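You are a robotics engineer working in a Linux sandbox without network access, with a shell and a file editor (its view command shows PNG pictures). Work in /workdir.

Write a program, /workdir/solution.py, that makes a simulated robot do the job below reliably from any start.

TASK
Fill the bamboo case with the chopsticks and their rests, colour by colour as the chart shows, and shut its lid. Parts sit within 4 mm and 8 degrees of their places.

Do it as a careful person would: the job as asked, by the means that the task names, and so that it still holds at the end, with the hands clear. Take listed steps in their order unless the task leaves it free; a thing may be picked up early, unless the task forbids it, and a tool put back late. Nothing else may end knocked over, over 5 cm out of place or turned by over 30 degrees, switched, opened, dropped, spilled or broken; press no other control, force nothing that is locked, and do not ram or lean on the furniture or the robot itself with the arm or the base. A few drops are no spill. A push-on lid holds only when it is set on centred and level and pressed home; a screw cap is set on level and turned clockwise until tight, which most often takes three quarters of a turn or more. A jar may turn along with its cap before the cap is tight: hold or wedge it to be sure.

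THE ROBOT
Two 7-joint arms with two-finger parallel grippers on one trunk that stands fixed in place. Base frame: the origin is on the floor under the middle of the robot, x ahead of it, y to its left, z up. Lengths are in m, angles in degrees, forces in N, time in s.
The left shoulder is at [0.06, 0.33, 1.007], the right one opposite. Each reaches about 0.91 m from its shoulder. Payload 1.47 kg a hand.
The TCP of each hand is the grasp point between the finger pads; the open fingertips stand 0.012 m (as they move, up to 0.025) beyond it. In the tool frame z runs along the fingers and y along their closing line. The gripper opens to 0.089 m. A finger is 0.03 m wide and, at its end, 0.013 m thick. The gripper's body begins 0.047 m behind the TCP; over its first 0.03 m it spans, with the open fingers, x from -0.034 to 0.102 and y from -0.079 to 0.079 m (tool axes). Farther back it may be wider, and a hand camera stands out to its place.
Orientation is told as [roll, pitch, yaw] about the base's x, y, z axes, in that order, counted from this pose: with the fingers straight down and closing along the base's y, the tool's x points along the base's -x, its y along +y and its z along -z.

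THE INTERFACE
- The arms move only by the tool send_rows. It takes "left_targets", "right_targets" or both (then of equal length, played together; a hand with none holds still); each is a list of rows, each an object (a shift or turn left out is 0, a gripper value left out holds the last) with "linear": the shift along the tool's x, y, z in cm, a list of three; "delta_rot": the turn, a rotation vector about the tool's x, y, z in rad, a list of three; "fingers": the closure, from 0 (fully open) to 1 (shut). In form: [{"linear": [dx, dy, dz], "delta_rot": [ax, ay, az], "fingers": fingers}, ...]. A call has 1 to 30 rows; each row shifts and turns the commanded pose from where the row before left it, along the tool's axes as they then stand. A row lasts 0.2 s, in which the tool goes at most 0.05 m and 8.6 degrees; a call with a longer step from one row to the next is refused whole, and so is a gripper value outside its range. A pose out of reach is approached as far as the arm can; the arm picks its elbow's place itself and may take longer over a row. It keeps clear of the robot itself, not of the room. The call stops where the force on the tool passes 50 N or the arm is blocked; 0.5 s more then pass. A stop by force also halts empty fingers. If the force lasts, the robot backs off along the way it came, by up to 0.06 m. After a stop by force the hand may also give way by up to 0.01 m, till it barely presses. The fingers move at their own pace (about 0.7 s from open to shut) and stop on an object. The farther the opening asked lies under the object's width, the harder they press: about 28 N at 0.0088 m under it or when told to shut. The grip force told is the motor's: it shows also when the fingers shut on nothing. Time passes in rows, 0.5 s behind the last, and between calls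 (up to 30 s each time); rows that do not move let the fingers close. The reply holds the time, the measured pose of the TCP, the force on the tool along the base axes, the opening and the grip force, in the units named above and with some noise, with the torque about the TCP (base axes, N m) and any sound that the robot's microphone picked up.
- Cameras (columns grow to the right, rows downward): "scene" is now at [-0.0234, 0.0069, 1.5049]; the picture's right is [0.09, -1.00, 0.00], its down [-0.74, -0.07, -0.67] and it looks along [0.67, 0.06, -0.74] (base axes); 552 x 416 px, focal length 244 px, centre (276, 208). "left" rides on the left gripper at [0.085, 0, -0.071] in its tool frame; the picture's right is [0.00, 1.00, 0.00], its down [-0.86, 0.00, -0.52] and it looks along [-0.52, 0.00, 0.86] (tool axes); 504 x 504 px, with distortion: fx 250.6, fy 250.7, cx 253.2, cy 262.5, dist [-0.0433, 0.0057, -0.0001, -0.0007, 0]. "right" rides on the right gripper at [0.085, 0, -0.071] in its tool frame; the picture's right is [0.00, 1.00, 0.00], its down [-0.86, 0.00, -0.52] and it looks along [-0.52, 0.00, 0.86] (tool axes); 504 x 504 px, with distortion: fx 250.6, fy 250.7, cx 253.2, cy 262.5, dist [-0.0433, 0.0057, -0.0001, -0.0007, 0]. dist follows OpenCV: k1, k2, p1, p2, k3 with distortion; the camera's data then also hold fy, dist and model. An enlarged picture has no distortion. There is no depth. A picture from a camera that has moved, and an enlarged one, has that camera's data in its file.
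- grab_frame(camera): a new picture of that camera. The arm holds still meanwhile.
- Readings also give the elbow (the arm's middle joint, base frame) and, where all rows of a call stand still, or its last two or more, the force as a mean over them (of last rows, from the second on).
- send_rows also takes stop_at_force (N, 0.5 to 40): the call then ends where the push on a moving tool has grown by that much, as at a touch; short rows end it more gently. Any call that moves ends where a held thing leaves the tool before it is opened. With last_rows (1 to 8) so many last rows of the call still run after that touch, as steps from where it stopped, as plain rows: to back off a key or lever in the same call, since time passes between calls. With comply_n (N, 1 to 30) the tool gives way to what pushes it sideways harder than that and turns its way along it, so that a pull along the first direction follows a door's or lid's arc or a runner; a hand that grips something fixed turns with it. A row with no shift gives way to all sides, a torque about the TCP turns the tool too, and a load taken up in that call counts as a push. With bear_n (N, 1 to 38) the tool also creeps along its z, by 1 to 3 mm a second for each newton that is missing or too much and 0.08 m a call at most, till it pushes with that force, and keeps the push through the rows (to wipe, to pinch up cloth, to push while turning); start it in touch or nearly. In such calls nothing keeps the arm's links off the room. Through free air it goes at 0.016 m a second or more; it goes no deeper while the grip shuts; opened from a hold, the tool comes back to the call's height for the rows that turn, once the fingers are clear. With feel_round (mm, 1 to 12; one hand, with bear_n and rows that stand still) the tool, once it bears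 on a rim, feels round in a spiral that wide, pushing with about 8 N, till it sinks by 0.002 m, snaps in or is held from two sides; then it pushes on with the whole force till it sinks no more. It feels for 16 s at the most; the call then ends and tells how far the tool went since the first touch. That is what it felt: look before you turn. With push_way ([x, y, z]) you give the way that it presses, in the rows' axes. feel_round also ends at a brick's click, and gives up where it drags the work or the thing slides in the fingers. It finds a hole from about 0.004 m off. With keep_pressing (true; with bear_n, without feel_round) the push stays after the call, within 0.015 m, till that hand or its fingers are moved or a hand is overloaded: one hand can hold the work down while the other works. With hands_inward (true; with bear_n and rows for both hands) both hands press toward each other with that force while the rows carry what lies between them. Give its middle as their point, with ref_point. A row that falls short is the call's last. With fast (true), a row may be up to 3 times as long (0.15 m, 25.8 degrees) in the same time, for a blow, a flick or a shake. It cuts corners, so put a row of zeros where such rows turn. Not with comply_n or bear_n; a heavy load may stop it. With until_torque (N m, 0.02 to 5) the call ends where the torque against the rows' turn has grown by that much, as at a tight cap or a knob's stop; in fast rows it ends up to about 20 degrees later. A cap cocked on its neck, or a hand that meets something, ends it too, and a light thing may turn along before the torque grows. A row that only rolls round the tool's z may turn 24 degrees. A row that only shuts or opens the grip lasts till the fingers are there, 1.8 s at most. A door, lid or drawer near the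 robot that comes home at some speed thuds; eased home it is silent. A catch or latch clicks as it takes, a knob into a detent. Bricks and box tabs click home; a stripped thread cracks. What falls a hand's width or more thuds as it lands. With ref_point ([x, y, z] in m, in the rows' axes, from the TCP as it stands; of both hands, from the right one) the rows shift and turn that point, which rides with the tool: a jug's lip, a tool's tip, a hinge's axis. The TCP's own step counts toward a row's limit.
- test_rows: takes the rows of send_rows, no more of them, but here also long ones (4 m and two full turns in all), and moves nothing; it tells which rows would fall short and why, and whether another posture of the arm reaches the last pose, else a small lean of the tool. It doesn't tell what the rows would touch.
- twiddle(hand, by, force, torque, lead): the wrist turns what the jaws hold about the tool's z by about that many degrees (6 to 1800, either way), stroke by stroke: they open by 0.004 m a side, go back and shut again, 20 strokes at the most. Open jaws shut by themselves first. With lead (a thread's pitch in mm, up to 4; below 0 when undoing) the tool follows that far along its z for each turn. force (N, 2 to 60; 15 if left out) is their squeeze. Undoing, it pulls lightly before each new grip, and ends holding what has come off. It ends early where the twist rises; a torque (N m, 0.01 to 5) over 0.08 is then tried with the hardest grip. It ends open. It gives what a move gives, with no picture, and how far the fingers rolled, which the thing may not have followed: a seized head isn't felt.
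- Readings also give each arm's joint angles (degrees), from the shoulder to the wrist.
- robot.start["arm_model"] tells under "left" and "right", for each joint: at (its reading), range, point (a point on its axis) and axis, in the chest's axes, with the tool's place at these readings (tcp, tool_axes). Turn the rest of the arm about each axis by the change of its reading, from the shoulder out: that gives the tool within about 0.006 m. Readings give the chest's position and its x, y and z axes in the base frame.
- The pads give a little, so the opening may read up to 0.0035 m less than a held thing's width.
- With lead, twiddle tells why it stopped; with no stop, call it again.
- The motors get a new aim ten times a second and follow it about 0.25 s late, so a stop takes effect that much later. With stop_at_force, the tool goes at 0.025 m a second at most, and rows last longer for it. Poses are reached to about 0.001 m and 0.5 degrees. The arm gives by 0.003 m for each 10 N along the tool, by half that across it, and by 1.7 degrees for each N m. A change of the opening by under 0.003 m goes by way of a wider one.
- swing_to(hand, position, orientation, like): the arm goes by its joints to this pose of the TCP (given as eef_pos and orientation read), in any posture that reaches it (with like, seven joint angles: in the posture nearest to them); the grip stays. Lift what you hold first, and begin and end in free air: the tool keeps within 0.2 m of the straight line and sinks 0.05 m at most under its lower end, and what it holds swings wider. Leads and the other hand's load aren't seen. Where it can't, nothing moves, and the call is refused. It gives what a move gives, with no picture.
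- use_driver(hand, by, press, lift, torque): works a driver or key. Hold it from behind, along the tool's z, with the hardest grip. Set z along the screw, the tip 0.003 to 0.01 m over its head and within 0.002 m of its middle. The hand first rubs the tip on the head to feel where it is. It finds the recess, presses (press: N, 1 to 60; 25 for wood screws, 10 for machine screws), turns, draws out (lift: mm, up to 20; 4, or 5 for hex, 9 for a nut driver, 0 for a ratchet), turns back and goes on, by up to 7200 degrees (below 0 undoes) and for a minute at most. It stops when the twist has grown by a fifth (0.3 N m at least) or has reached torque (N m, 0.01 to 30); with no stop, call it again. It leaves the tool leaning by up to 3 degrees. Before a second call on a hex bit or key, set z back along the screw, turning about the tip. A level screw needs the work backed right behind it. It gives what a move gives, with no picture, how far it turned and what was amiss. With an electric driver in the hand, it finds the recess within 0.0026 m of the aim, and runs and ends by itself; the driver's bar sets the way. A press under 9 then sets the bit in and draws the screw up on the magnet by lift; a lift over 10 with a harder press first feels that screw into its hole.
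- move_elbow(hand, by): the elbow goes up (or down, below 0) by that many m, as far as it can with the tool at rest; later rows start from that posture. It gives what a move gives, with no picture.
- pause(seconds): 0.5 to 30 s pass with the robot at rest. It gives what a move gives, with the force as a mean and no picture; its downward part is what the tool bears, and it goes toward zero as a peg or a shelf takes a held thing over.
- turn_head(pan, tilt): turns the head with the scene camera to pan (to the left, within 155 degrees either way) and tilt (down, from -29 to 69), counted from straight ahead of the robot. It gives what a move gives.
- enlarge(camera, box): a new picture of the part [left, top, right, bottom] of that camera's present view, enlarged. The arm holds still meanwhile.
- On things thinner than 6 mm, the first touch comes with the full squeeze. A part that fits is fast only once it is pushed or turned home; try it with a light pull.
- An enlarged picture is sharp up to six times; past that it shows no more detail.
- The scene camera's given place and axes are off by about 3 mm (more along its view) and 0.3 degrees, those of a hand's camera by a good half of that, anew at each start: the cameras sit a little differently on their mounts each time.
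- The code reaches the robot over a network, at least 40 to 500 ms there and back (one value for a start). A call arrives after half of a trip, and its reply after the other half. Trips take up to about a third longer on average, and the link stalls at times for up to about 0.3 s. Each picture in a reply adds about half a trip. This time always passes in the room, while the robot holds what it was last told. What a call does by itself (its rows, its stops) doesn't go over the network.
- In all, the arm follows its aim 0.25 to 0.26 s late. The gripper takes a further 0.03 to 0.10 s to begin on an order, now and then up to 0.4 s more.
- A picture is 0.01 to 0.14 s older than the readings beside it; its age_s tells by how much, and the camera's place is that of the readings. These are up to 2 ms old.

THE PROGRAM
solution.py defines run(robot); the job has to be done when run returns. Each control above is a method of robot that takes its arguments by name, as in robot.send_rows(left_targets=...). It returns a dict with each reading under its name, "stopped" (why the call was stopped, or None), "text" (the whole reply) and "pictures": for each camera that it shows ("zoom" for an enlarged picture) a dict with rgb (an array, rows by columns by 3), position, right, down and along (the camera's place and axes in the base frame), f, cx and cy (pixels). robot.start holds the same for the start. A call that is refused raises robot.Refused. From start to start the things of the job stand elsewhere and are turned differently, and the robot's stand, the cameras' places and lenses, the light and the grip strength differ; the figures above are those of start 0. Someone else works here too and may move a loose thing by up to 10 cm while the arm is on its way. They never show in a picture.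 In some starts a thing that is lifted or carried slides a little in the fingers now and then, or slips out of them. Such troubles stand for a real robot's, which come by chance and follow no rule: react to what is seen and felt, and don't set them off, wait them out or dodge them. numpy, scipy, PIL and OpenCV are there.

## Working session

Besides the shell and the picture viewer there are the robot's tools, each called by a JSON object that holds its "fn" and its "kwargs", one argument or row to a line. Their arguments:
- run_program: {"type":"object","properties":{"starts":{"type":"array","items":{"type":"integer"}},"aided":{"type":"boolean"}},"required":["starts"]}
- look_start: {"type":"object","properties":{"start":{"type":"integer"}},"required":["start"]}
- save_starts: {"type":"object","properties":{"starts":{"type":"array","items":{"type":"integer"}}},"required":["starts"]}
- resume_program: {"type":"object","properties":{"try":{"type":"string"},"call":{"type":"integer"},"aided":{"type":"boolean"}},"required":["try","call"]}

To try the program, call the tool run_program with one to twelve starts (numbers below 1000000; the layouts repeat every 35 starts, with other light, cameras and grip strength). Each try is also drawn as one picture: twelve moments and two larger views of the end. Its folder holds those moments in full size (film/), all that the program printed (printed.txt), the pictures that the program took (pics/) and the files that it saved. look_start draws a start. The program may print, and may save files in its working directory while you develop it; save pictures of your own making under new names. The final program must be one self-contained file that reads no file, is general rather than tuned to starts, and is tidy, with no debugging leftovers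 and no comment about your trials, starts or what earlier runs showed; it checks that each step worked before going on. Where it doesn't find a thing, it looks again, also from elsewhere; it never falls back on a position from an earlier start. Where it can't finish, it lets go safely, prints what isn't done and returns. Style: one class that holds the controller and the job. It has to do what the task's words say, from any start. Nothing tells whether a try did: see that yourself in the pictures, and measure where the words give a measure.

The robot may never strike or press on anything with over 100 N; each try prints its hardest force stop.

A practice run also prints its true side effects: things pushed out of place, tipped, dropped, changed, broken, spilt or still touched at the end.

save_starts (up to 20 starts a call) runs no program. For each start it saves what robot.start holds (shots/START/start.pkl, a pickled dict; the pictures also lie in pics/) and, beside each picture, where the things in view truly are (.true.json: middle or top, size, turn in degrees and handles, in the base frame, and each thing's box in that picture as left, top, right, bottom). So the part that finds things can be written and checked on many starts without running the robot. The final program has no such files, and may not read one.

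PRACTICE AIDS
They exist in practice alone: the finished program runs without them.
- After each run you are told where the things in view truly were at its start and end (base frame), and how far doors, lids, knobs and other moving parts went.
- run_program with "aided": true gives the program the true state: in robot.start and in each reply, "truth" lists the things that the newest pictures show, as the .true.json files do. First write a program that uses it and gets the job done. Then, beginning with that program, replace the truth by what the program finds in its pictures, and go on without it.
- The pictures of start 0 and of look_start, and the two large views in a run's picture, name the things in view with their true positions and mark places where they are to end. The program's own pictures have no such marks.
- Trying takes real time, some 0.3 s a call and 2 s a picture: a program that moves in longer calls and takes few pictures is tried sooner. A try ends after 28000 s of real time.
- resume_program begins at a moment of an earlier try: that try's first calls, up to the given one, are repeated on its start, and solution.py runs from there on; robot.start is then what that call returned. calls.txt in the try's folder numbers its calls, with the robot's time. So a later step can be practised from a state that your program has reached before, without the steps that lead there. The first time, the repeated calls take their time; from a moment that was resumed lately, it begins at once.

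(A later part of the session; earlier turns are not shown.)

```bash
cd /workdir && cat src/h_job.py
```

```text
    # ------------------------------------------------------------------ looking round

    def views(self, target, distance, count, hands=None, varied=False):
        """Pictures of the target from so many different places, taken by the nearest hand that can."""
        def difference(spot, other):
            turned = angle_between(spot.pose[1], other.pose[1])
            return np.linalg.norm(spot.eye - other.eye) + (0.003 if varied else -0.0005) * turned

        for hand in hands or sorted(HANDS, key=lambda hand: np.linalg.norm(self.shoulder[hand] - target)):
            spots = self.viewpoints(hand, target, distance, (20, 40) if varied else (20,))
            yaw = self.heading(hand, self.aim[hand])[1]
            chosen = [min(spots, key=lambda spot: spot.lean + abs(spot.yaw - yaw) / 4)] if spots else []
            while 0 < len(chosen) < min(count, len(spots)):
                chosen.append(max(spots, key=lambda spot: min(difference(spot, other) for other in chosen)))
            pictures = self.shoot(hand, chosen)
            if pictures:
                return pictures
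        return []

    def shoot(self, hand, spots):
        spots = sorted(spots, key=lambda spot: spot.yaw)
        return [self.snap(hand) for spot in spots if self.travel(hand, spot.pose, WIDE)]

    def overview(self):
        """The sharp scene picture of the work and the chart."""
        x, y, _ = self.case[0]
        return self.panorama([(x + ahead, y + side, self.table + height)
                              for ahead, height in ((-0.25, 0), (0.35, 0.2)) for side in (-0.45, 0.45)])

    def regain_case(self):
        """Finds the case and its lid anew, from afar and then closely. Gives the pictures."""
        log('    REGAIN CASE')
        before = self.case[0]
        for _ in range(3):
            for hand in HANDS:
                self.park(hand)
            scene = self.overview()
            if self.track_case([scene], FINE, 0.003) or self.spot_case(scene):
                self.spot_lid([scene])
                pictures = [scene] + self.views(self.from_case([0, -0.02, 0.01]), 0.25, 2)
                if self.track_case(pictures, FINE, 0.003):
                    self.spot_lid(pictures)
                    self.home = self.home + self.case[0] - before
                    return pictures
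        raise RuntimeError("the case can't be found")

    def find_case(self):
        pan, tilt = self.robot.start["head pan, tilt"]
        for swing in 0, 30, -30:
            if swing:
                self.reading = self.robot.turn_head(pan=pan + swing, tilt=tilt)
            if self.spot_case(self.panorama()):
                self.table = self.case[0][2]
                return
        raise RuntimeError("the case can't be found")

    def calibrate(self, scene):
        """Learns from views of the case how the cameras sit on their mounts, and the height of the table."""
        pictures = [scene]
        for hand in HANDS:
            pictures += self.views(self.from_case([0, -0.02, 0.01]), 0.27, 4, hands=[hand], varied=True)
        leeway = (0.02, 0.02, 0.01, 0, 0, 0.1)
        for radii in COARSE[1:], FINE[1:]:
            self.case = self.fit(pictures, self.case_outline, self.case, leeway, radii, calibrate=True)
        self.table = self.case[0][2]
        shares = [self.match([picture], self.case_outline, self.case) for picture in pictures]
        log('calibrated', np.round(shares, 2), np.round(1000 * self.case[0], 1), {c: np.round(1000 * m, 1) for c, m in self.mounts.items()})
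        return min(shares[1:], default=0) > 0.6

    def read_chart(self, scene):
        _, chart = self.spot_chart(scene)
        for side in () if chart else (0.3, 0.0, -0.3):
            for picture in self.views(self.case[0] + [0.1, side, 0.1], 0.3, 4, varied=True):
                chart = chart or self.spot_chart(picture)[1]
            if chart:
                break
        else:
            if not chart:
                raise RuntimeError("the chart can't be read")
        order, (x, y, _) = chart
        self.far_edge = x - 0.06
        ys, zs = y + np.arange(-0.34, 0.45, 0.03), self.table + np.arange(0, 0.28, 0.03)
        board = np.stack(np.broadcast_arrays(x, ys[:, None], zs), -1)
        self.fixtures.append(self.balls(board, 0.025))
        # Of a pair, the stick with less room beside it goes in first.
        self.slots = [Record(kind=kind, colour=colour, v=(2 - row) * ROW_PITCH + side * first * PAIR_HALF, part=None)
                      for row, (colour, first) in enumerate(zip(order, (1, 1, 1, 1, -1)))
                      for kind, side in (("chopstick", 1), ("chopstick", -1), ("rest", 0))]
        log('chart', order, x, y)

    def confirm(self, part, pictures=None):
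        """Looks for the part in pictures from close by. Tells whether it is there, or can't be seen from there."""
        guess = part.pose
        log('  CLOSER')
        pictures = pictures or self.views(self.hallmark(part.kind, guess), 0.22, 2)
        pictures = [picture for picture in pictures if self.shows(picture, part.kind, guess)]
        if pictures and not self.spot_part(part, pictures, guess[0], 0.04, 0.55):
            log('  MIRAGE', part.colour, part.kind, guess[0])
            part.mirages.append(guess)
        return part.pose is not None

    def study(self, part):
        """Looks aslant from both sides at a part that may have fallen, and notes how it lies.
        Which way up a level rest lies shows in the bow of its long edges."""
        def slant(spot):
            return unit(spot.eye - p) @ R[:, 1]

        def fit_of(roll):
            return sum(self.snugness(picture, lambda eye: self.rest_outline(part.colour, roll), part.pose)
                       for picture in pictures)

        def merit(hand):
            return np.ptp([0] + [slant(spot) for spot in spots[hand]]) - np.linalg.norm(self.shoulder[hand] - p)

        p, R = part.pose
        target = (p + self.hallmark(part.kind, part.pose)) / 2
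        spots = {hand: self.viewpoints(hand, target, 0.17, (30, 45)) for hand in HANDS}
        hand = max(HANDS, key=merit)
        if not spots[hand]:
            return
        sides = [max(spots[hand], key=lambda spot: side * slant(spot) - abs(spot.yaw - 180) / 2000) for side in (-1, 1)]
        above = self.shoot(hand, [min(spots[hand], key=lambda spot: spot.lean + abs(spot.yaw - 180) / 20)])
        pictures = self.shoot(hand, sides)
        if self.confirm(part, above + pictures) and part.kind == "rest":
            part.roll = 0 if is_askew(part) else max(REST_ROLLS, key=lambda roll: fit_of(roll) + 0.06 * (roll == 0))
        if part.pose: log('    ROLL', part.colour, part.roll, 'tilt %.0f' % np.degrees(np.arccos(part.pose[1][2, 2])), np.round([fit_of(roll) for roll in REST_ROLLS], 2), np.round([slant(picture) for picture in pictures], 2), self.in_case(p), self.err(part, part.pose))

    def find_parts(self, parts, pictures):
        """Seeks the lost ones among the parts in the pictures, and looks more closely where these leave a doubt."""
        middle = np.array([self.far_edge - 0.3, self.case[0][1]])
        for part in sorted((part for part in parts if not part.pose), key=lambda part: part.colour == "black"):
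            for _ in range(2):
                share = self.spot_part(part, pictures, middle, np.array([0.3, 0.55]), 0.5)
                if not 0 < share < DOUBTFUL or self.confirm(part):
                    break
            if part.pose: log('  known', part.colour, part.kind, np.round(part.pose[0], 3), part.roll, self.err(part, part.pose))
        return all(part.pose for part in parts)

    def search(self, parts, near):
        """Looks for lost parts: first near the given place, then for all loose parts all over the table."""
        x, y, _ = self.case[0]
        places = [(x + ahead, y + side) for ahead in (-0.05, -0.2, 0.1) for side in (0.27, -0.27, 0.0)]
        log('  SEARCH', [(part.colour, part.kind) for part in parts if not part.pose], near)
        if self.find_parts(parts, self.views(np.array([*near[:2], self.table]), 0.27, 2)):
            return
        scene = self.regain_case()[0]
        if self.find_parts(parts, [scene]):
            return
        for place in places:
            pictures = self.views(np.array([*place, self.table]), 0.27, 2)
            self.drop_mirages(pictures)
            if self.find_parts(self.loose_parts(), pictures + [scene]):
                return
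        for part in parts:
            part.shaken |= not part.pose

    def loose_parts(self):
        return [part for part in self.parts if all(slot.part is not part for slot in self.slots)]

    def drop_mirages(self, pictures):
        """Forgets the parts whose places the pictures show empty."""
        for part in self.loose_parts():
            points = self.part_balls(part)[:, :3] + 0.004 * UP if part.pose else None
            if part.pose and any(self.in_sight(picture, points).all() for picture in pictures):
                if self.fit_part(part, pictures, part.pose).share < 0.3:
                    log('  GONE', part.colour, part.kind)
                    part.pose = None

    def survey(self):
        for hand in HANDS:
            self.unfold(hand)
        self.find_case()
        for _ in range(3):
            scene = self.overview()
            self.mounts = {camera: np.zeros(6) for camera in self.mounts}
            if self.track_case([scene], FINE, 0.005) or self.spot_case(scene):
                self.spot_lid([scene])
                if not self.slots:
                    self.read_chart(scene)
                if self.calibrate(scene):
                    break
            for hand in HANDS:
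                self.park(hand)
        else:
            raise RuntimeError("the cameras don't agree on where the case is")
        self.home = self.case[0]
        pictures = [scene]
        for side in -0.27, 0.27:
            pictures += self.views(self.case[0] + [-0.02, side, 0], 0.3, 2)
        self.spot_lid(pictures)
        if not self.find_parts(self.parts, pictures):
            self.search(self.parts, self.case[0])
        rails = np.vstack([line((x, -0.02, 0.003), (x, 0.02, 0.003), 0.004) for x in (-RACK_RAIL, RACK_RAIL)])
        self.fixtures += [self.balls(part.pose[0] + rails @ part.pose[1].T, 0.003)
                          for part in self.parts if part.pose and self.is_racked(part)]

    # ------------------------------------------------------------------ the job

    def is_seated(self, pose, slot, slack):
        """Whether a part at this pose sits in the slot: neither end lies aside, or up on a wall."""
        (p, R), (q, S) = pose, self.seat(slot)
        half, stray, rise = (STICK_HALF, 0.004, 0.0045) if slot.kind == "chopstick" else (REST_HALF[0], 0.0045, 0.003)
        middle, way = (p - q) @ S, half * R[:, 0] @ S
        if slot.kind == "chopstick" and way[0] < 0:
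            return False
        _, aside, high = np.array([1, abs(middle[1]), middle[2]]) + abs(way)
        return abs(middle[:2]).max() < 0.003 * slack and aside < stray * slack and high < rise

    def candidates(self, slot, near):
        """The loose parts that suit the slot. Lost ones are sought, first near the given place."""
        parts = [part for part in self.loose_parts() if (part.kind, part.colour) == (slot.kind, slot.colour)]
        for _ in range(3):
            if not all(part.pose for part in parts):
                self.search(parts, near)
            found = [part for part in parts if part.pose]
            for part in found:
                if part.shaken:
                    self.study(part)
            if all(part.pose for part in found):
                break
        return [part for part in parts if part.pose]

    def fill(self, slot):
        """Brings a part of the slot's kind and colour to sit in it."""
        last, stuck = None, False
        for attempt in range(12):
            parts = self.candidates(slot, self.pose(last.hand)[0] if last else self.case[0])
            for part in parts:
                if not part.roll and self.is_seated(part.pose, slot, 1.5 if stuck else 1.0 if attempt < 3 else 1.3):
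                    slot.part, part.pose = part, self.seat(slot)
                    log('  SEATED')
                    return
            if not parts or self.reading["clock"] > PATIENCE:
                return
            parts = [part for part in parts if self.in_case(part.pose[0]) or (last and part is last.part)] or parts
            seat = self.seat(slot)
            plans = [plan for plan in (self.plan_next(part, seat) for part in parts) if plan]
            if plans:
                last = max(plans, key=lambda plan: (plan.seat is not seat, plan.cost))
                plan = last; log(slot.colour, slot.kind, '%.3f' % slot.v, plan.hand, 'cost %.1f' % plan.cost, plan.grip.name, 'pitch %.0f' % np.degrees(np.arcsin(plan.grip.pose[1][0, 2])), 'rolls', plan.pick.roll, plan.drop.roll, 'direct' if plan.seat is seat else 'STOPOVER', 'clock', self.reading['clock'], '%.0f' % (time.time() - T0), 'droop %.3f' % self.droop(plan.hand))
                self.carry_out(last)
            elif not stuck:
                self.confirm(parts[0])
            elif not self.make_room(parts[0], slot):
                if self.is_mirage(parts[0], parts[0].pose):
                    return
                parts[0].mirages.append(parts[0].pose)
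                parts[0].pose = None
            stuck = not plans

    def carry_out(self, plan):
        """Moves the part as planned, and looks how it lies then."""
        hand, part = plan.hand, plan.part
        if self.droop(hand) > 0.03 or part.failures:
            self.park(hand)
        if self.take(plan) and self.put(plan):
            hover = self.aim[hand]
            part.shaken |= not self.examine(hand, part, [hover, self.aside(hand, part, hover, self.opening(hand))])

    def make_room(self, part, slot):
        """Takes a neighbour out again, or shifts the case, so that the part can be brought to its slot.
        Tells whether there was a way."""
        plan = self.plan_clearing(part, slot)
        if plan:
            log('  CLEARING', plan.part.colour, plan.hand, plan.cost)
            for other in self.slots:
                other.part = None if other.part is plan.part else other.part
            self.carry_out(plan)
            return True
        shift = self.plan_room(part, slot)
        log('  ROOM', shift)
        if shift is not None:
            self.slide_case(shift)
        return shift is not None

    def inspect(self):
        """Looks over the filled case and takes back the slots whose parts aren't seen in them."""
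        def borne_out(slot, pictures):
            seen = self.fit_part(slot.part, pictures, self.seat(slot))
            log('  inspect', slot.colour, slot.kind, '%.2f' % seen.share, np.round(1000 * (seen.pose[0] - self.seat(slot)[0]) @ self.case[1], 1), np.round(np.degrees(rotvec(self.case[1].T @ seen.pose[1])), 1), self.err(slot.part, self.seat(slot)))
            return seen.share > 0.5 and self.is_seated(seen.pose, slot, 1.5)

        pictures = [picture for u in (-0.09, 0.06) for picture in self.views(self.from_case([u, -0.02, 0.01]), 0.22, 2)]
        if not (pictures and self.track_case(pictures)):
            pictures = self.regain_case()
        for slot in self.slots:
            if not slot.part or borne_out(slot, pictures):
                continue
            if not borne_out(slot, self.views(slot.part.pose[0], 0.19, 3) or pictures):
                slot.part.pose, slot.part.shaken, slot.part = None, True, None

    def pack(self):
        for _ in range(3):
            waiting = [slot for slot in self.slots if not slot.part]
            while waiting:
                filled = [slot for slot in self.slots if slot.part]
                self.fill(waiting.pop(0))
                waiting = [slot for slot in filled if not slot.part] + waiting
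            self.inspect()
            missing = ["%s %s" % (slot.colour, slot.kind) for slot in self.slots if not slot.part]
            if not missing:
                return
        raise RuntimeError("not in its place: " + ", ".join(missing))

    def withdraw(self):
        """Lets go of what the hands hold and takes them away from the work."""
        for hand in HANDS:
            if self.held[hand]:
                self.set_down(hand)
        for hand in HANDS if self.case else ():
            if not self.is_parked(hand):
                self.move(hand, [self.backed(self.aim[hand], 0.04, 0.08)], touch=15)
                self.park(hand)

    def do_job(self):
        """Does the job. After a bump it draws back, looks anew and goes on."""
        for _ in range(4):
            try:
                self.withdraw()
                if self.home is None:
                    self.survey()
                else:
                    self.regain_case()
                self.pack()
                self.shut_lid()
                print("Done: the case is packed and its lid is shut.")
                return
            except InterruptedError as bump:
                trouble = bump
                log('TROUBLE', bump)
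            except Exception as error:      # whatever it is, the hands still have to let go and draw back
                trouble = error
                log('TROUBLE', traceback.format_exc())
                break
        with suppress(InterruptedError, self.robot.Refused):
            self.withdraw()
        log('NOT DONE', trouble)
        print("Not done: %s. %d of %d parts are packed and the lid isn't shut."
              % (trouble, len(self.parts) - len(self.loose_parts()), len(self.parts)))
```

```bash
cd /workdir && cat src/b_motion.py
```

```text
class CasePacker:
    """Controller and job. A pose is a pair (position, axes) in the base frame."""

    def __init__(self, robot):
        self.robot = robot
        self.reading = robot.start
        chest = np.array(robot.start["chest position"])
        self.shoulder = {h: chest + robot.start["arm_model"][h]["point"][0] for h in HANDS}
        self.aim = {h: self.pose(h) for h in HANDS}
        self.held = dict.fromkeys(HANDS)
        self.mounts = {camera: np.zeros(6) for camera in ("scene", *HANDS)}
        self.table = None
        self.case = None
        self.lid_angle = LID_OPEN
        self.home = None
        self.far_edge = None
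        self.fixtures = []
        self.vacated = []
        self.racked = []
        self.slots = []
        self.parts = [Record(number=number, kind=kind, colour=colour, pose=None, roll=0, shaken=False,
                             in_hand=None, mirages=[], failures=Counter())
                      for number, (kind, colour) in enumerate(product(("chopstick", "chopstick", "rest"), COLOURS))]

    # ------------------------------------------------------------------ moving the arms

    def pose(self, hand):
        turned = Rotation.from_euler("xyz", self.reading[hand + "_orientation"], degrees=True)
        return np.array(self.reading[hand + "_eef_pos"]), turned.as_matrix() @ FINGERS_DOWN

    def opening(self, hand):
        return self.reading[hand + "_grip_width"]

    @staticmethod
    def rows(start, path, step, degrees):
        """Rows that lead from the start through the poses of the path."""
        rows = []
        p, R = start
        for q, S in path:
            spin = rotvec(R.T @ S)
            count = int(max(np.linalg.norm(q - p) / step, np.degrees(np.linalg.norm(spin)) / degrees)) + 1
            for _ in range(count):
                rows.append({"linear": (100 * R.T @ (q - p) / count).tolist(), "delta_rot": (spin / count).tolist()})
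                R = R @ cv2.Rodrigues(spin / count)[0]
            p, R = q, S
        return rows

    def move(self, hand, path, step=0.04, opening=None, touch=None):
        """Follows the path. Tells whether the hand came to its end."""
        rows = self.rows(self.aim[hand], path, step, 8.0) + [{"linear": [0.0, 0.0, 0.0]}]
        if opening is not None:
            rows[0]["fingers"] = float(np.clip(1 - opening / FULL_OPENING, 0, 1))
        options = {"stop_at_force": touch} if touch else {}
        for first in range(0, len(rows), 30):
            self.reading = self.robot.send_rows(**{hand + "_targets": rows[first:first + 30]}, **options)
            if self.reading["stopped"]:
                break
        (p, R), (q, S) = self.pose(hand), path[-1]
        miss = np.linalg.norm(p - q)
        arrived = not self.reading["stopped"] and miss < 0.01 and angle_between(R, S) < 2.5
        if not arrived and not touch: log('    MOVE FAILED', hand, self.reading['stopped'], np.round(1000 * (p - q), 1), '%.1f' % angle_between(R, S), self.reading[hand + '_joint angles'], self.reading[hand + '_contact_force'])
        if sound(self.reading): log('    SOUND', sound(self.reading))
        trust = 0.5 if arrived and miss < 0.0015 else 1.0
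        self.aim[hand] = q + trust * (p - q), S @ cv2.Rodrigues(trust * rotvec(S.T @ R))[0]
        return arrived

    def creep(self, hand, goal, way, touch, stages=(0.028, 0.012)):
        """Nears the goal along a line, in stages, till it touches. Gives the way still to go."""
        p, R = goal
        if all(self.move(hand, [(p + distance * way, R)], step=0.012) for distance in stages):
            self.move(hand, [goal], step=0.003, touch=touch)
        log('    creep', np.round(1000 * (self.pose(hand)[0] - p), 1), self.reading[hand + '_contact_force'], bool(self.reading['stopped']))
        return (self.pose(hand)[0] - p) @ way

    def glide(self, hand, shift, step=0.01, touch=None):
        p, R = self.aim[hand]
        return self.move(hand, [(p + shift, R)], step=step, touch=touch)

    def set_fingers(self, hand, opening):
        closure = float(np.clip(1 - opening / FULL_OPENING, 0, 1))
        self.reading = self.robot.send_rows(**{hand + "_targets": [{"fingers": closure}]})
        return self.opening(hand)

    # ------------------------------------------------------------------ what the arms can do

    def posture(self, hand, pose, reserve=1):
        """Wrist and elbow of the arm with its elbow up, and the strain (0 is easy) of that posture.
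        None where the joints can't do it, or have less left than the reserve that plans keep."""
        p, R = pose
        shoulder, z = self.shoulder[hand], R[:, 2]
        crown = p - WRIST_BACK * z
        forearm = crown - shoulder
        for i in range(3):
            inward = -unit(forearm - (forearm @ z) * z)
            wrist = crown + WRIST_OFFSET * inward
            span = np.linalg.norm(wrist - shoulder)
            if i == 0:
                stretch = span
                if stretch > 0.643 - 0.005 * reserve or stretch < 0.2:
                    return None
            along = (wrist - shoulder) / span
            above = unit(UP - along[2] * along)
            x = min((span ** 2 + UPPER_ARM ** 2 - FOREARM ** 2) / (2 * span), UPPER_ARM)
            rise = np.sqrt(UPPER_ARM ** 2 - x ** 2)
            slope = np.arctan2(rise, span - x) + FOREARM_KINK
            forearm = np.cos(slope) * along - np.sin(slope) * above
        bend = np.degrees(np.arccos(np.clip(forearm @ z, -1, 1)))
        twist = np.degrees(np.arccos(np.clip(inward @ R[:, 0], -1, 1)))
        if bend < 15 + 3 * reserve or twist < 19 + 3 * reserve or inward @ (crown - shoulder) > 0:
            return None
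        strain = max(0, stretch - 0.61) / 0.03 + max(0, 50 - twist) / 25 + max(0, 30 - bend) / 12
        return Record(crown=crown, wrist=wrist, elbow=shoulder + x * along + rise * above, strain=strain)

    def heading(self, hand, pose):
        """The tool's lean (a rotation vector) and its yaw, unwrapped so that the last joint can follow."""
        p, R = pose
        axis = np.cross(-UP, R[:, 2])
        lean = unit(axis) * np.arctan2(np.linalg.norm(axis), -R[2, 2])
        x = cv2.Rodrigues(-lean)[0] @ R[:, 0]
        reach = p - WRIST_BACK * R[:, 2] - self.shoulder[hand]
        bearing = np.degrees(np.arctan2(reach[1], reach[0]))
        return lean, bearing + (np.degrees(np.arctan2(-x[1], -x[0])) - bearing) % 360

    def blend(self, hand, a, b):
        """Poses from a to b, turning the way that keeps the last joint off its ends."""
        (lean_a, yaw_a), (lean_b, yaw_b) = self.heading(hand, a), self.heading(hand, b)
        turning = abs(yaw_b - yaw_a) + np.degrees(np.linalg.norm(lean_b - lean_a))
        count = int(max(np.linalg.norm(b[0] - a[0]) / 0.03, turning / 7.5)) + 1
        return [(a[0] + t * (b[0] - a[0]),
                 cv2.Rodrigues(lean_a + t * (lean_b - lean_a))[0]
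                 @ turn("z", yaw_a + t * (yaw_b - yaw_a)) @ FINGERS_DOWN)
                for t in np.arange(1, count + 1) / count]

    # ------------------------------------------------------------------ what stands in the way

    def from_case(self, points):
        p, R = self.case
        return p + np.asarray(points, float) @ R.T

    def to_case(self, points):
        p, R = self.case
        return (np.asarray(points, float) - p) @ R

    def in_case(self, point):
        return box_distance(self.to_case(point), *CASE_BOX) < 0

    @staticmethod
    def lid_point(u, radius, depth, degrees):
        """A point of the lid in the case's axes; depth counts from its inner face outward."""
        c, s = np.cos(np.radians(degrees)), np.sin(np.radians(degrees))
        return np.stack(np.broadcast_arrays(u, HINGE_V - radius * c + depth * s, HINGE_Z + radius * s + depth * c), -1)

    @staticmethod
    def balls(points, radius):
        points = np.asarray(points).reshape(-1, 3)
        return np.column_stack([points, np.broadcast_to(radius, len(points))])

    def part_balls(self, part, pose=None):
        p, R = pose or part.pose
        if part.kind == "chopstick":
            x = np.linspace(-STICK_HALF + 0.002, STICK_HALF - 0.002, 56)
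            return self.balls(p + x[:, None] * R[:, 0], stick_radius(x))
        grid = np.array(list(product(np.linspace(-1, 1, 9), (-1, 0, 1), (-1, 0, 1))))
        return self.balls(p + (grid * (REST_HALF - 0.002)) @ R.T, 0.002)

    def lid_balls(self, degrees, step=0.008):
        r = LID_THICK / 2
        u, radius = np.meshgrid(line([r - HALF_U], [HALF_U - r], step), line([r], [LID_LENGTH - r], step))
        return self.balls(self.from_case(self.lid_point(u, radius, r, degrees)), r)

    def obstacles(self, without=None, lid=True):
        """Everything known on the table, as balls (x, y, z, radius)."""
        r = 0.001
        bars = [(side * (HALF_U - WALL / 2), RIM) for side in (-1, 1)]
        bars += [(DIVIDER_U, DIVIDER_TOP)] + [(u, TEETH_TOP) for u in RAILS_U]
        edges = [line((u + e, -HALF_V, top - r), (u + e, HALF_V, top - r), 0.004)
                 for u, top in bars for e in (-0.002, 0.002)]
        edges += [line((-HALF_U, side * v, RIM - r), (HALF_U, side * v, RIM - r), 0.004)
                  for side in (-1, 1) for v in (HALF_V - r, HALF_V - WALL + r)]
        balls = [self.balls(self.from_case(np.vstack(edges)), r)] + self.fixtures
        balls += [self.part_balls(part) for part in self.parts if part is not without and part.pose]
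        return np.vstack(balls + ([self.lid_balls(self.lid_angle)] if lid else []))

    def ground(self, points):
        """The height of the table, or of the case's floor, under the points."""
        u, v, _ = self.to_case(points).T
        inside = (abs(u) < HALF_U) & (abs(v) < HALF_V)
        return self.table + np.where(inside, np.where(u < DIVIDER_U, POCKET_TOP, FLOOR), 0.0)

    @staticmethod
    def finger_distance(local, opening, solid):
        """Distances of points, given in tool axes, from the two fingers and, if solid, the gap between them."""
        tip = fingertip(opening)
        folded = np.column_stack([abs(local[:, :2]), local[:, 2]])
        thickness = 0.010 + np.clip(0.25 * (tip - local[:, 2]), 0, 0.0033)
        high = np.column_stack(np.broadcast_arrays(0.0155, opening / 2 + thickness, tip))
        return box_distance(folded, np.array([-1, -1 if solid else opening / 2, -0.05]), high)

    def headroom(self, pose, opening):
        """How high the fingertips stand over the ground."""
        p, R = pose
        corners = [(x, y * (opening / 2 + 0.010), fingertip(opening)) for x in (-0.0145, 0.0145) for y in (-1, 1)]
        corners = p + np.array(corners) @ R.T
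        return (corners[:, 2] - self.ground(corners)).min()

    def clearance(self, hand, pose, opening, balls, moving=False):
        """The least room round the fingers and, less a margin, the arm. On the move, the hand's load counts too."""
        p, R = pose
        arm = self.posture(hand, pose, reserve=0)
        if arm is None:
            return -1.0
        tip = fingertip(opening)
        room = self.headroom(pose, opening) + 0.001
        boxes = np.vstack([HAND_BOXES, [-0.014, 0.014, -opening / 2 - 0.039, opening / 2 + 0.039, -0.05, tip - 0.038]])
        low, high = boxes[:, ::2], boxes[:, 1::2]
        room = min(room, p[2] + np.minimum(low * R[2], high * R[2]).sum(1).min() - self.table - 0.012)
        local = (balls[:, :3] - p) @ R
        near = (local[:, 0] ** 2 + local[:, 1] ** 2 < 0.17 ** 2) & (local[:, 2] < 0.1)
        if near.any():
            points, radii = local[near], balls[near, 3]
            room = min(room, (self.finger_distance(points, opening, moving) - radii).min())
            back = points[:, 2] < 0.02
            if back.any():
                room = min(room, (box_distance(points[back, None], low, high).min(1) - radii[back]).min() - 0.005)
            if moving and self.held[hand]:
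                a, b, radius = self.load(self.held[hand])
                room = min(room, (segment_distance(points, a, b) - radii).min() - radius)
        tall = balls[balls[:, 2] > min(arm.crown[2], arm.wrist[2]) - 0.13]
        if len(tall):
            links = ((arm.crown, arm.crown - 0.02 * R[:, 2], 0.062), (arm.crown, arm.wrist, 0.062),
                     (arm.wrist, arm.elbow, 0.07))
            for a, b, radius in links:
                room = min(room, (segment_distance(tall[:, :3], a, b) - tall[:, 3]).min() - radius - 0.008)
        return min(room, min(arm.crown[2], arm.wrist[2]) - self.table - 0.1)

    def vias(self, hand, poses, wide):
        """Poses round the given ones by which a way might lead: higher, nearer the shoulder and, if wide, aside."""
        u, v, _ = self.case[1].T
        for p, R in poses:
            home = unit((self.shoulder[hand] - p) * [1, 1, 0])
            shifts = [pull * home for pull in (0.0, 0.07, 0.16)]
            shifts += [0.26 * home] + [size * way for size in (0.04, 0.12) for way in (u, -u, v, -v)] if wide else []
            turns = [R, poses[0][1], poses[-1][1], turn("z", self.heading(hand, (p, R))[1]) @ FINGERS_DOWN]
            for shift, way, rise, S in product(shifts, (UP, -R[:, 2]), (0.0, 0.05, 0.11, 0.19), turns):
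                yield p + rise * way + shift, S

    def route(self, hand, start, goal, opening, wide=False, margin=0.012):
        """A short and free path between two poses, or None. A load is kept well over the table."""
        def room(pose):
            return self.clearance(hand, pose, opening, balls, moving=True)

        def need(pose):
            eased = [least + 0.1 * np.linalg.norm(pose[0] - p) + 0.00005 * angle_between(pose[1], R)
                     for (p, R), least in ends]
            return min(margin, *eased)

        def free(a, b):
            path = self.blend(hand, a, b)
            return all(room(pose) >= need(pose) for pose in path[2::4] + path[::4] + path[1::2])

        balls = self.obstacles(without=self.held[hand])
        if room(goal) < -0.001:
            return None
        ends = [(pose, max(-0.004, room(pose) - 0.002)) for pose in (start, goal)]
        direct = self.blend(hand, start, goal)
        if free(start, goal):
            return direct
        nodes, corner = [start, goal], np.minimum(start[0], goal[0])
        for via in self.vias(hand, (start, direct[len(direct) // 2], goal), wide):
            fresh = all(np.linalg.norm(via[0] - q) > 0.025 or angle_between(via[1], S) > 10 for q, S in nodes)
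            if fresh and via[0][2] >= corner[2] - 0.01 and room(via) >= need(via) + 0.003:
                nodes.append(via)
        headings = [self.heading(hand, node) for node in nodes]
        places = np.array([np.r_[p, 0.1 * lean, 0.001 * yaw] for (p, _), (lean, yaw) in zip(nodes, headings)])
        overhang = (corner[0] - places[:, 0]).clip(0) * bool(self.held[hand])
        lengths = cdist(places, places)
        lengths += 20 * wide * lengths ** 2 + 0.02 + overhang + overhang[:, None]
        checked = set()
        lengths[0, 1] = lengths[1, 0] = np.inf
        for _ in range(1500):
            before = dijkstra(lengths, indices=1, return_predecessors=True)[1]
            if before[0] < 0:
                break
            chain = [0]
            while chain[-1] != 1:
                chain.append(before[chain[-1]])
            for i, k in zip(chain, chain[1:]):
                if (i, k) not in checked and not free(nodes[i], nodes[k]):
                    lengths[i, k] = lengths[k, i] = np.inf
                    break
                checked.add((i, k))
            else:
                return [pose for i, k in zip(chain, chain[1:]) for pose in self.blend(hand, nodes[i], nodes[k])]
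        if margin < 0.01:
            return None
        return self.route(hand, start, goal, opening, wide=True, margin=0.005 if wide else margin)

    def paced(self, hand, path):
        """The path in shorter steps where there is little room, since the arm cuts corners at speed."""
        balls = self.obstacles(without=self.held[hand])
        rooms = [self.clearance(hand, pose, self.opening(hand), balls, moving=True) for pose in path]
        poses = []
        for i, ((p, R), (q, S)) in enumerate(zip([self.aim[hand]] + path, path)):
            count = int(0.024 / max(min(rooms[max(i - 2, 0):i + 2]), 0.007)) + 1
            poses += [(p + t * (q - p), R @ cv2.Rodrigues(t * rotvec(R.T @ S))[0])
                      for t in np.arange(1, count + 1) / count]
        return poses

    def in_reach(self, hand, path):
        """Whether the robot expects the arm to follow the path, from the posture that it is in."""
        rows = self.rows(self.aim[hand], path[::-(len(path) // 29 + 1)][::-1], 2.0, 181.0)
        with suppress(self.robot.Refused):
            text = self.robot.test_rows(**{hand + "_targets": rows})["text"]
            if "fall short" in text: log('    OUT OF REACH', len(rows), text, self.reading[hand + '_joint angles'], '%.3f' % self.droop(hand))
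            return "fall short" not in text
        return False

    def travel(self, hand, goal, opening=None):
        """Takes the hand round the obstacles to the goal, where its fingers have this opening.
        Tells whether it came there."""
        if not np.allclose(goal[0], self.parking(hand)[0]):
            if not all(self.park(other) for other in HANDS if other != hand):
                return False
            if self.is_parked(hand):
                self.swing(hand, self.shoulder[hand] + [0.5, 0.15 * HANDS[hand], 0.07], READY_JOINTS)
        if opening and opening < self.opening(hand) - 0.001:
            self.set_fingers(hand, opening)
        path = self.route(hand, self.aim[hand], goal, self.opening(hand))
        if path is None: log('    NO ROUTE', hand, self.aim[hand][0], goal[0])
        if path is None or not (self.in_reach(hand, path) or self.lift_elbow(hand) and self.in_reach(hand, path)):
            return False
        if not self.move(hand, self.paced(hand, path)):
            if self.reading["stopped"] and "left the tool" not in self.reading["stopped"]:
                raise InterruptedError("the %s hand bumped into something" % hand)
            return False
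        if opening and opening > self.opening(hand) + 0.001:
            self.set_fingers(hand, opening)
        return True

    def parking(self, hand):
        return self.shoulder[hand] + [0.27, 0.23 * HANDS[hand], 0.04], turn("z", 180.0) @ FINGERS_DOWN

    def is_parked(self, hand):
        return np.linalg.norm(self.aim[hand][0] - self.parking(hand)[0]) < 0.02

    def swing(self, hand, position, joints):
        """A move by the joints, high over the table, that leaves the arm in a known posture."""
        with suppress(self.robot.Refused):
            self.reading = self.robot.swing_to(hand=hand, position=position.tolist(), orientation=[0.0, 0.0, 180.0],
                                               like=joints)
            self.aim[hand] = self.pose(hand)
            log('    swung', self.reading[hand + '_joint angles'], '%.3f' % self.droop(hand), self.reading['stopped'])

    def droop(self, hand):
        """How much lower the elbow hangs than the plans take it to."""
        arm = self.posture(hand, self.aim[hand], reserve=0)
        return arm.elbow[2] - self.reading[hand + "_elbow"][2] if arm else 0.0

    def lift_elbow(self, hand):
        """Lifts the elbow if it hangs low. Tells whether it did."""
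        droop = float(self.droop(hand))
        if droop > 0.02:
            with suppress(self.robot.Refused):
                self.reading = self.robot.move_elbow(hand=hand, by=droop)
                log('    elbow', '%.3f -> %.3f' % (droop, self.droop(hand)))
                return True
        return False

    def park(self, hand):
        """Takes the empty hand to the side and brings its arm back to the easy posture. Tells whether it is there."""
        p, _ = goal = self.parking(hand)
        for _ in range(4):
            if self.is_parked(hand) or self.travel(hand, goal):
                break
            self.move(hand, [self.backed(self.aim[hand], 0.03, 0.06)], touch=15)
        strayed = abs(np.subtract(self.reading[hand + "_joint angles"], PARKED_JOINTS)).max() > 45
        if (strayed or not self.is_parked(hand)) and self.aim[hand][0][2] > p[2] - 0.02:
            self.swing(hand, p, PARKED_JOINTS)
        return self.is_parked(hand)

    def unfold(self, hand):
        """The first move: to the side, while the last joint turns toward the middle of its range."""
        (p, R), (q, S) = self.aim[hand], self.parking(hand)
        yaw = self.heading(hand, (p, R))[1]
        joint = HANDS[hand] * self.reading[hand + "_joint angles"][6]
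        start = yaw + 360 * round((joint + 180 - yaw) / 360)
        path = [(p + min(1.0, 1.5 * t) * (q - p), turn("z", t * (180 - start)) @ R) for t in np.linspace(0.04, 1, 25)]
        self.move(hand, path + [(q, S)])
        self.lift_elbow(hand)
        log('unfolded', hand, self.reading[hand + "_joint angles"], '%.3f' % self.droop(hand))

    def viewpoints(self, hand, target, distance, leans):
        """Free poses from which the hand's camera looks at the target."""
        balls, poses, (hinge, lid) = self.obstacles(), [], self.lid_pose(self.lid_angle)
        around = target + 0.06 * np.array(list(product((-1, 0, 1), (-1, 0, 1), (0.5,))))
        for (lean, bearing), yaw in product([(0, 0)] + list(product(leans, range(0, 360, 45))), range(0, 360, 30)):
            sight = turn("z", bearing) @ turn("y", lean) @ turn("z", yaw - bearing) @ FINGERS_DOWN
            R = sight @ turn("y", 21)
            eye = target - distance * sight[:, 2]
            pose = eye - R @ HAND_CAMERA, R
            arm = self.posture(hand, pose)
            if arm and arm.strain < 0.7 and self.clearance(hand, pose, WIDE, balls, moving=True) > 0.03:
                hidden = crosses((around - hinge) @ lid, (eye - hinge) @ lid, LID_BOX).mean()
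                poses.append(Record(pose=pose, eye=eye, yaw=self.heading(hand, pose)[1], lean=lean, hidden=hidden))
        return [spot for spot in poses if spot.hidden < min(other.hidden for other in poses) + 0.25]
```

```bash
cd /workdir && cat src/c_plan.py
```

```text
    # ------------------------------------------------------------------ choosing grips

    @staticmethod
    def load(part):
        """The held part as a thick segment in tool axes."""
        p, R = part.in_hand
        half, radius = (STICK_HALF, BUTT_RADIUS) if part.kind == "chopstick" else (0.016, 0.012)
        return p - half * R[:, 0], p + half * R[:, 0], radius

    def grips(self, part):
        """Ways to hold the part, cheapest first: the tool's pose in the part's axes, and the width there."""
        sides, pitches = (0, 180), (0, -10, 10, -20, 20, -30, 30)
        if part.kind == "chopstick":
            spots = (-0.045, -0.025, 0.0, 0.025, 0.045)
            grips = [self.stick_grip(part, *way) for way in product(sides, pitches, spots)]
        elif is_askew(part):
            spots = (0.0, -0.012, 0.012, -0.022, 0.022)
            grips = [self.side_grip(*way, 0.02) for way in product(sides, range(-45, 46, 15), spots)]
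        else:
            grips = [self.side_grip(*way) for way in product(sides, pitches, (0.0, -0.015, 0.015))]
            leans, spots = (0, -15, 15, -30, 30, -45, 45), (0.0, -0.005, 0.005, -0.01, 0.01)
            grips += [self.end_grip(*way) for way in product((90, -90), leans, spots)]
            bays = [u for u in BAYS_U if self.in_case(part.pose[0]) and abs(self.to_case(part.pose[0])[0] - u) < 0.012]
            grips += [self.bay_grip(part, *way) for way in product(bays, sides, (0, -8, 8), (0, -10, 10, -20, 20))]
        return sorted(grips, key=lambda grip: grip.cost)

    @staticmethod
    def grip(name, R, tips, width, cost):
        return Record(name=name, pose=(tips - fingertip(width) * R[:, 2], R), width=width, cost=cost)

    def stick_grip(self, part, side, pitch, spot):
        """The pads hold a tapered stick with their corners toward the butt: these have to reach under its axis."""
        R = turn("y", pitch) @ turn("z", side) @ FINGERS_DOWN
        slant, rise = abs(R[0, 2]), max(R[0, 2], 0.0)
        centre = part.pose[0] + spot * part.pose[1][:, 0]
        deepest = min(0.004 + 0.003 * slant + 0.02 * rise, 0.009)
        depth = np.clip(centre[2] - self.ground([centre])[0] - 0.0008, 0.0015, deepest)
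        cost = (pitch / 18) ** 2 + ((spot - 0.01) / 0.045) ** 2 + 4 * (rise > 0.1 and depth - 0.0285 * rise < 0.002)
        tips = np.array([spot, 0, 0.014 * slant - depth])
        return self.grip((side, spot), R, tips, 2 * float(stick_radius(spot)), cost)

    def side_grip(self, side, pitch, spot, width=2 * REST_HALF[1]):
        R = turn("y", pitch) @ turn("z", side) @ FINGERS_DOWN
        tips = np.array([spot - 0.012 * R[0, 2], 0, 0.014 * abs(R[0, 2]) - 0.0015])
        return self.grip((side, spot), R, tips, width, (pitch / 18) ** 2 + 400 * abs(spot))

    def end_grip(self, side, lean, spot=0.0):
        """A grip on a rest's two ends. The fingers don't fit into a pocket that way."""
        R = turn("x", lean) @ turn("z", side) @ FINGERS_DOWN
        tips = np.array([0, spot, 0.0145 * abs(R[1, 2]) - 0.006])
        return self.grip("ends", R, tips, 2 * REST_HALF[0], 4 + (lean / 30) ** 2 + 400 * abs(spot))

    def bay_grip(self, part, bay, side, pitch, roll):
        """A grip on the ends of a rest in a narrow bay: the fingers stand square in the bay, however the rest lies."""
        p, R = part.pose
        S = self.case[1] @ turn("x", roll) @ turn("y", pitch) @ turn("z", side) @ FINGERS_DOWN
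        tips = self.from_case([bay, *self.to_case(p)[1:]]) + 0.002 * UP
        tips += (tips[2] - self.table - TEETH_TOP) * unit(self.case[1][:, 0]) * np.tan(np.radians(pitch))
        width = 2 * abs(R.T @ S[:, 1]) @ REST_HALF
        return self.grip("ends", R.T @ S, R.T @ (tips - p), width, 5 + (pitch / 8) ** 2 + (roll / 10) ** 2)

    @staticmethod
    def hand_pose(part_pose, grip, roll=0.0):
        (p, R), (q, S) = part_pose, grip.pose
        R = R @ turn("x", roll)
        return p + R @ q, R @ S

    @staticmethod
    def backed(pose, distance, rise=0.0):
        return pose[0] - distance * pose[1][:, 2] + rise * UP, pose[1]

    def best_pick(self, hand, part, grip, balls):
        """The easiest way to take the part with this grip: a round stick, or a rest that lies askew, at any roll."""
        best = None
        any_roll = part.kind == "chopstick" or is_askew(part)
        for roll in (0, -10, 10, -20, 20, -27, 27, -34, 34, -41, 41) if any_roll else (0,):
            cost = (roll / 20) ** 2
            pose = self.hand_pose(part.pose, grip, roll)
            lifted = self.backed(pose, 0.0, 0.012)
            stations = [pose, lifted, self.backed(lifted, 0.04), self.backed(pose, 0.06)]
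            arms = [self.posture(hand, station) for station in stations]
            if None in arms or (best and cost + arms[0].strain >= best.cost):
                continue
            for gap, price in ((0.010, 0.0), (0.006, 0.7), (0.0035, 2.5)):
                opening = grip.width + gap
                room = self.clearance(hand, pose, opening, balls)
                if room > 0.0008:
                    room = min([room] + [self.clearance(hand, station, opening, balls) for station in stations[1:]])
                total = cost + price + arms[0].strain + max(0, 0.003 - room) / 0.001
                if room > 0.0008 and (best is None or total < best.cost):
                    best = Record(roll=roll, opening=opening, cost=total)
                if room > 0.003:
                    break
        return best

    def best_drop(self, hand, part, grip, seat, balls):
        """The gentlest way to let the part go at its seat: its roll there, and its height over the seat."""
        stick = part.kind == "chopstick"
        rolls = (0, -7, 7, -14, 14, -21, 21, -28, 28) if stick else (0, -4, 4, -8, 8, -11, 11)
        heights = (0.001, 0.0025, 0.004, 0.0055, 0.007) if stick else (0.0,)
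        opening = grip.width + 0.0035
        best = None
        for flip, roll in product((0,) if stick else (0, 180), rolls):
            cost = (roll / (25 if stick else 4)) ** 2
            base = seat[0] + (0 if stick else REST_HALF[1] * abs(np.sin(np.radians(roll)))) * UP
            pose = self.hand_pose((base, seat[1] @ turn("z", flip)), grip, roll)
            stations = pose, self.backed(pose, 0, 0.03), self.backed(pose, 0.05)
            arms = [self.posture(hand, station) for station in stations]
            if None in arms:
                continue
            for height in heights:
                total = cost + arms[0].strain + height / 0.002
                if best and total >= best.cost:
                    break
                room = self.clearance(hand, self.backed(pose, 0, height), opening, balls)
                total += max(0, 0.002 - room) / 0.0005
                if room > 0.0002 and (best is None or total < best.cost):
                    best = Record(pose=(base + height * UP, seat[1] @ turn("z", flip)), roll=roll, cost=total)
        return best

    def plan_transfer(self, part, seat, picks, enough=0.0):
        """The best plan, or the first that is good enough, to take the part to the seat with one hand.
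        picks keeps what is known of the ways to take the part where it lies."""
        balls = self.obstacles(without=part)
        there = self.part_balls(part, seat)
        for other in self.parts:
            if other is not part and other.pose and cdist(there[:, :3], self.part_balls(other)[:, :3]).min() < 0.005:
                return None
        best = None
        for index, (grip, hand) in enumerate(product(self.grips(part), HANDS)):
            if best and best.cost < max(grip.cost + 0.5, enough):
                break
            if index not in picks:
                picks[index] = self.best_pick(hand, part, grip, balls)
            drop = picks[index] and self.best_drop(hand, part, grip, seat, balls)
            if drop:
                cost = grip.cost + picks[index].cost + drop.cost + 1.5 * part.failures[hand, grip.name] ** 2
                if best is None or cost < best.cost:
                    best = Record(part=part, hand=hand, grip=grip, pick=picks[index], seat=seat, drop=drop, cost=cost)
        return best

    def plan_righting(self, part):
        """A plan that takes a toppled rest by its ends and gives it most of a quarter turn toward upright."""
        p, R = part.pose
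        balls = self.obstacles(without=part)
        senses = {90: (-1,), 180: (-1, 1), 270: (1,)}[part.roll]
        swings = (80, 40), (80, 25), (80, 55), (65, 20), (65, 45), (65, 5), (65, 60)
        for (swing, lean), sense, side, hand in product(swings, senses, (90, -90), HANDS):
            grip = self.end_grip(side, -sense * lean)
            drop = Record(pose=(p + 0.004 * UP, R @ turn("x", sense * swing)), roll=0)
            pick = Record(roll=0, opening=grip.width + 0.008)
            poses = [self.backed(self.hand_pose(pose, grip), distance)
                     for pose in (part.pose, drop.pose) for distance in (0, 0.06)]
            if all(self.clearance(hand, pose, pick.opening, balls) > 0.001 and self.posture(hand, pose)
                   for pose in poses):
                return Record(part=part, hand=hand, grip=grip, pick=pick, seat=None, drop=drop, cost=9)
        return None

    def stopovers(self, part):
        """Free places where a part may be set down on its way."""
        empty = [slot for slot in self.slots[::-1] if not slot.part]
        places = [self.seat(slot) for slot in empty if slot.kind == part.kind and not part.roll]
        if part.kind == "rest":
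            floor = [self.from_case([u, slot.v, FLOOR + REST_HALF[2]])
                     for slot in empty if slot.kind == "rest" for u in (0.0, 0.06)]
            places = [(p, turn("z", yaw)) for p in self.vacated + floor for yaw in (0, 90, 45, 135)] + places
        return places + [pose for pose in self.racked if part.kind == "chopstick"]

    def plan_next(self, part, seat):
        """The next step that brings the part nearer to its seat: straight there, upright, or to a stopover."""
        def onward(picks, enough):
            return self.plan_righting(part) if part.roll else self.plan_transfer(part, seat, picks, enough)

        picks, here = {}, part.pose
        plan = None if is_askew(part) else onward(picks, 0.0)
        for stop in [] if plan else self.stopovers(part):
            first = self.plan_transfer(part, stop, picks, np.inf)
            part.pose = stop
            possible = first and onward({}, np.inf)
            part.pose = here
            if possible:
                return self.plan_transfer(part, stop, picks)
        return plan

    def plan_room(self, part, slot):
        """A small slide of the case over free table after which the part can be brought to its slot, or None."""
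        p, R = here = self.case
        things = np.vstack(self.fixtures + [self.part_balls(other) for other in self.loose_parts() if other.pose])
        for way in (0, -1, 0), (1, -1, 0), (-1, -1, 0), (1, 0, 0), (-1, 0, 0):
            shift = self.home + SLIDE * R @ unit(way) - p
            self.place_case((p + shift, R))
            ahead = (things[:, :3] - p) @ shift > 0
            gaps = box_distance(self.to_case(things[ahead, :3]), *CASE_BOX)
            free = np.linalg.norm(shift) > 0.01 and gaps.min(initial=1) > 0.015
            possible = free and self.plan_next(part, self.seat(slot))
            self.place_case(here)
            if possible:
                return shift
        return None

    def plan_clearing(self, part, slot):
        """A plan that takes a chopstick which hems the part in out of the case and back to a rack, or None."""
        for stick in self.parts:
            if stick is part or stick.kind != "chopstick" or not stick.pose or not self.in_case(stick.pose[0]):
                continue
            near = cdist(self.part_balls(part)[:, :3], self.part_balls(stick)[:, :3]).min() < 0.025
            here, stick.pose = stick.pose, None
            helps = near and self.plan_next(part, self.seat(slot))
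            stick.pose, picks = here, {}
            plans = [plan for stop in self.racked if helps and (plan := self.plan_transfer(stick, stop, picks))]
            if plans:
                return min(plans, key=lambda plan: plan.cost)
        return None

    def seat(self, slot):
        place = (STICK_U, slot.v, STICK_Z) if slot.kind == "chopstick" else (POCKET_U, slot.v, FLOOR + REST_HALF[2])
        return self.from_case(place), self.case[1]
```

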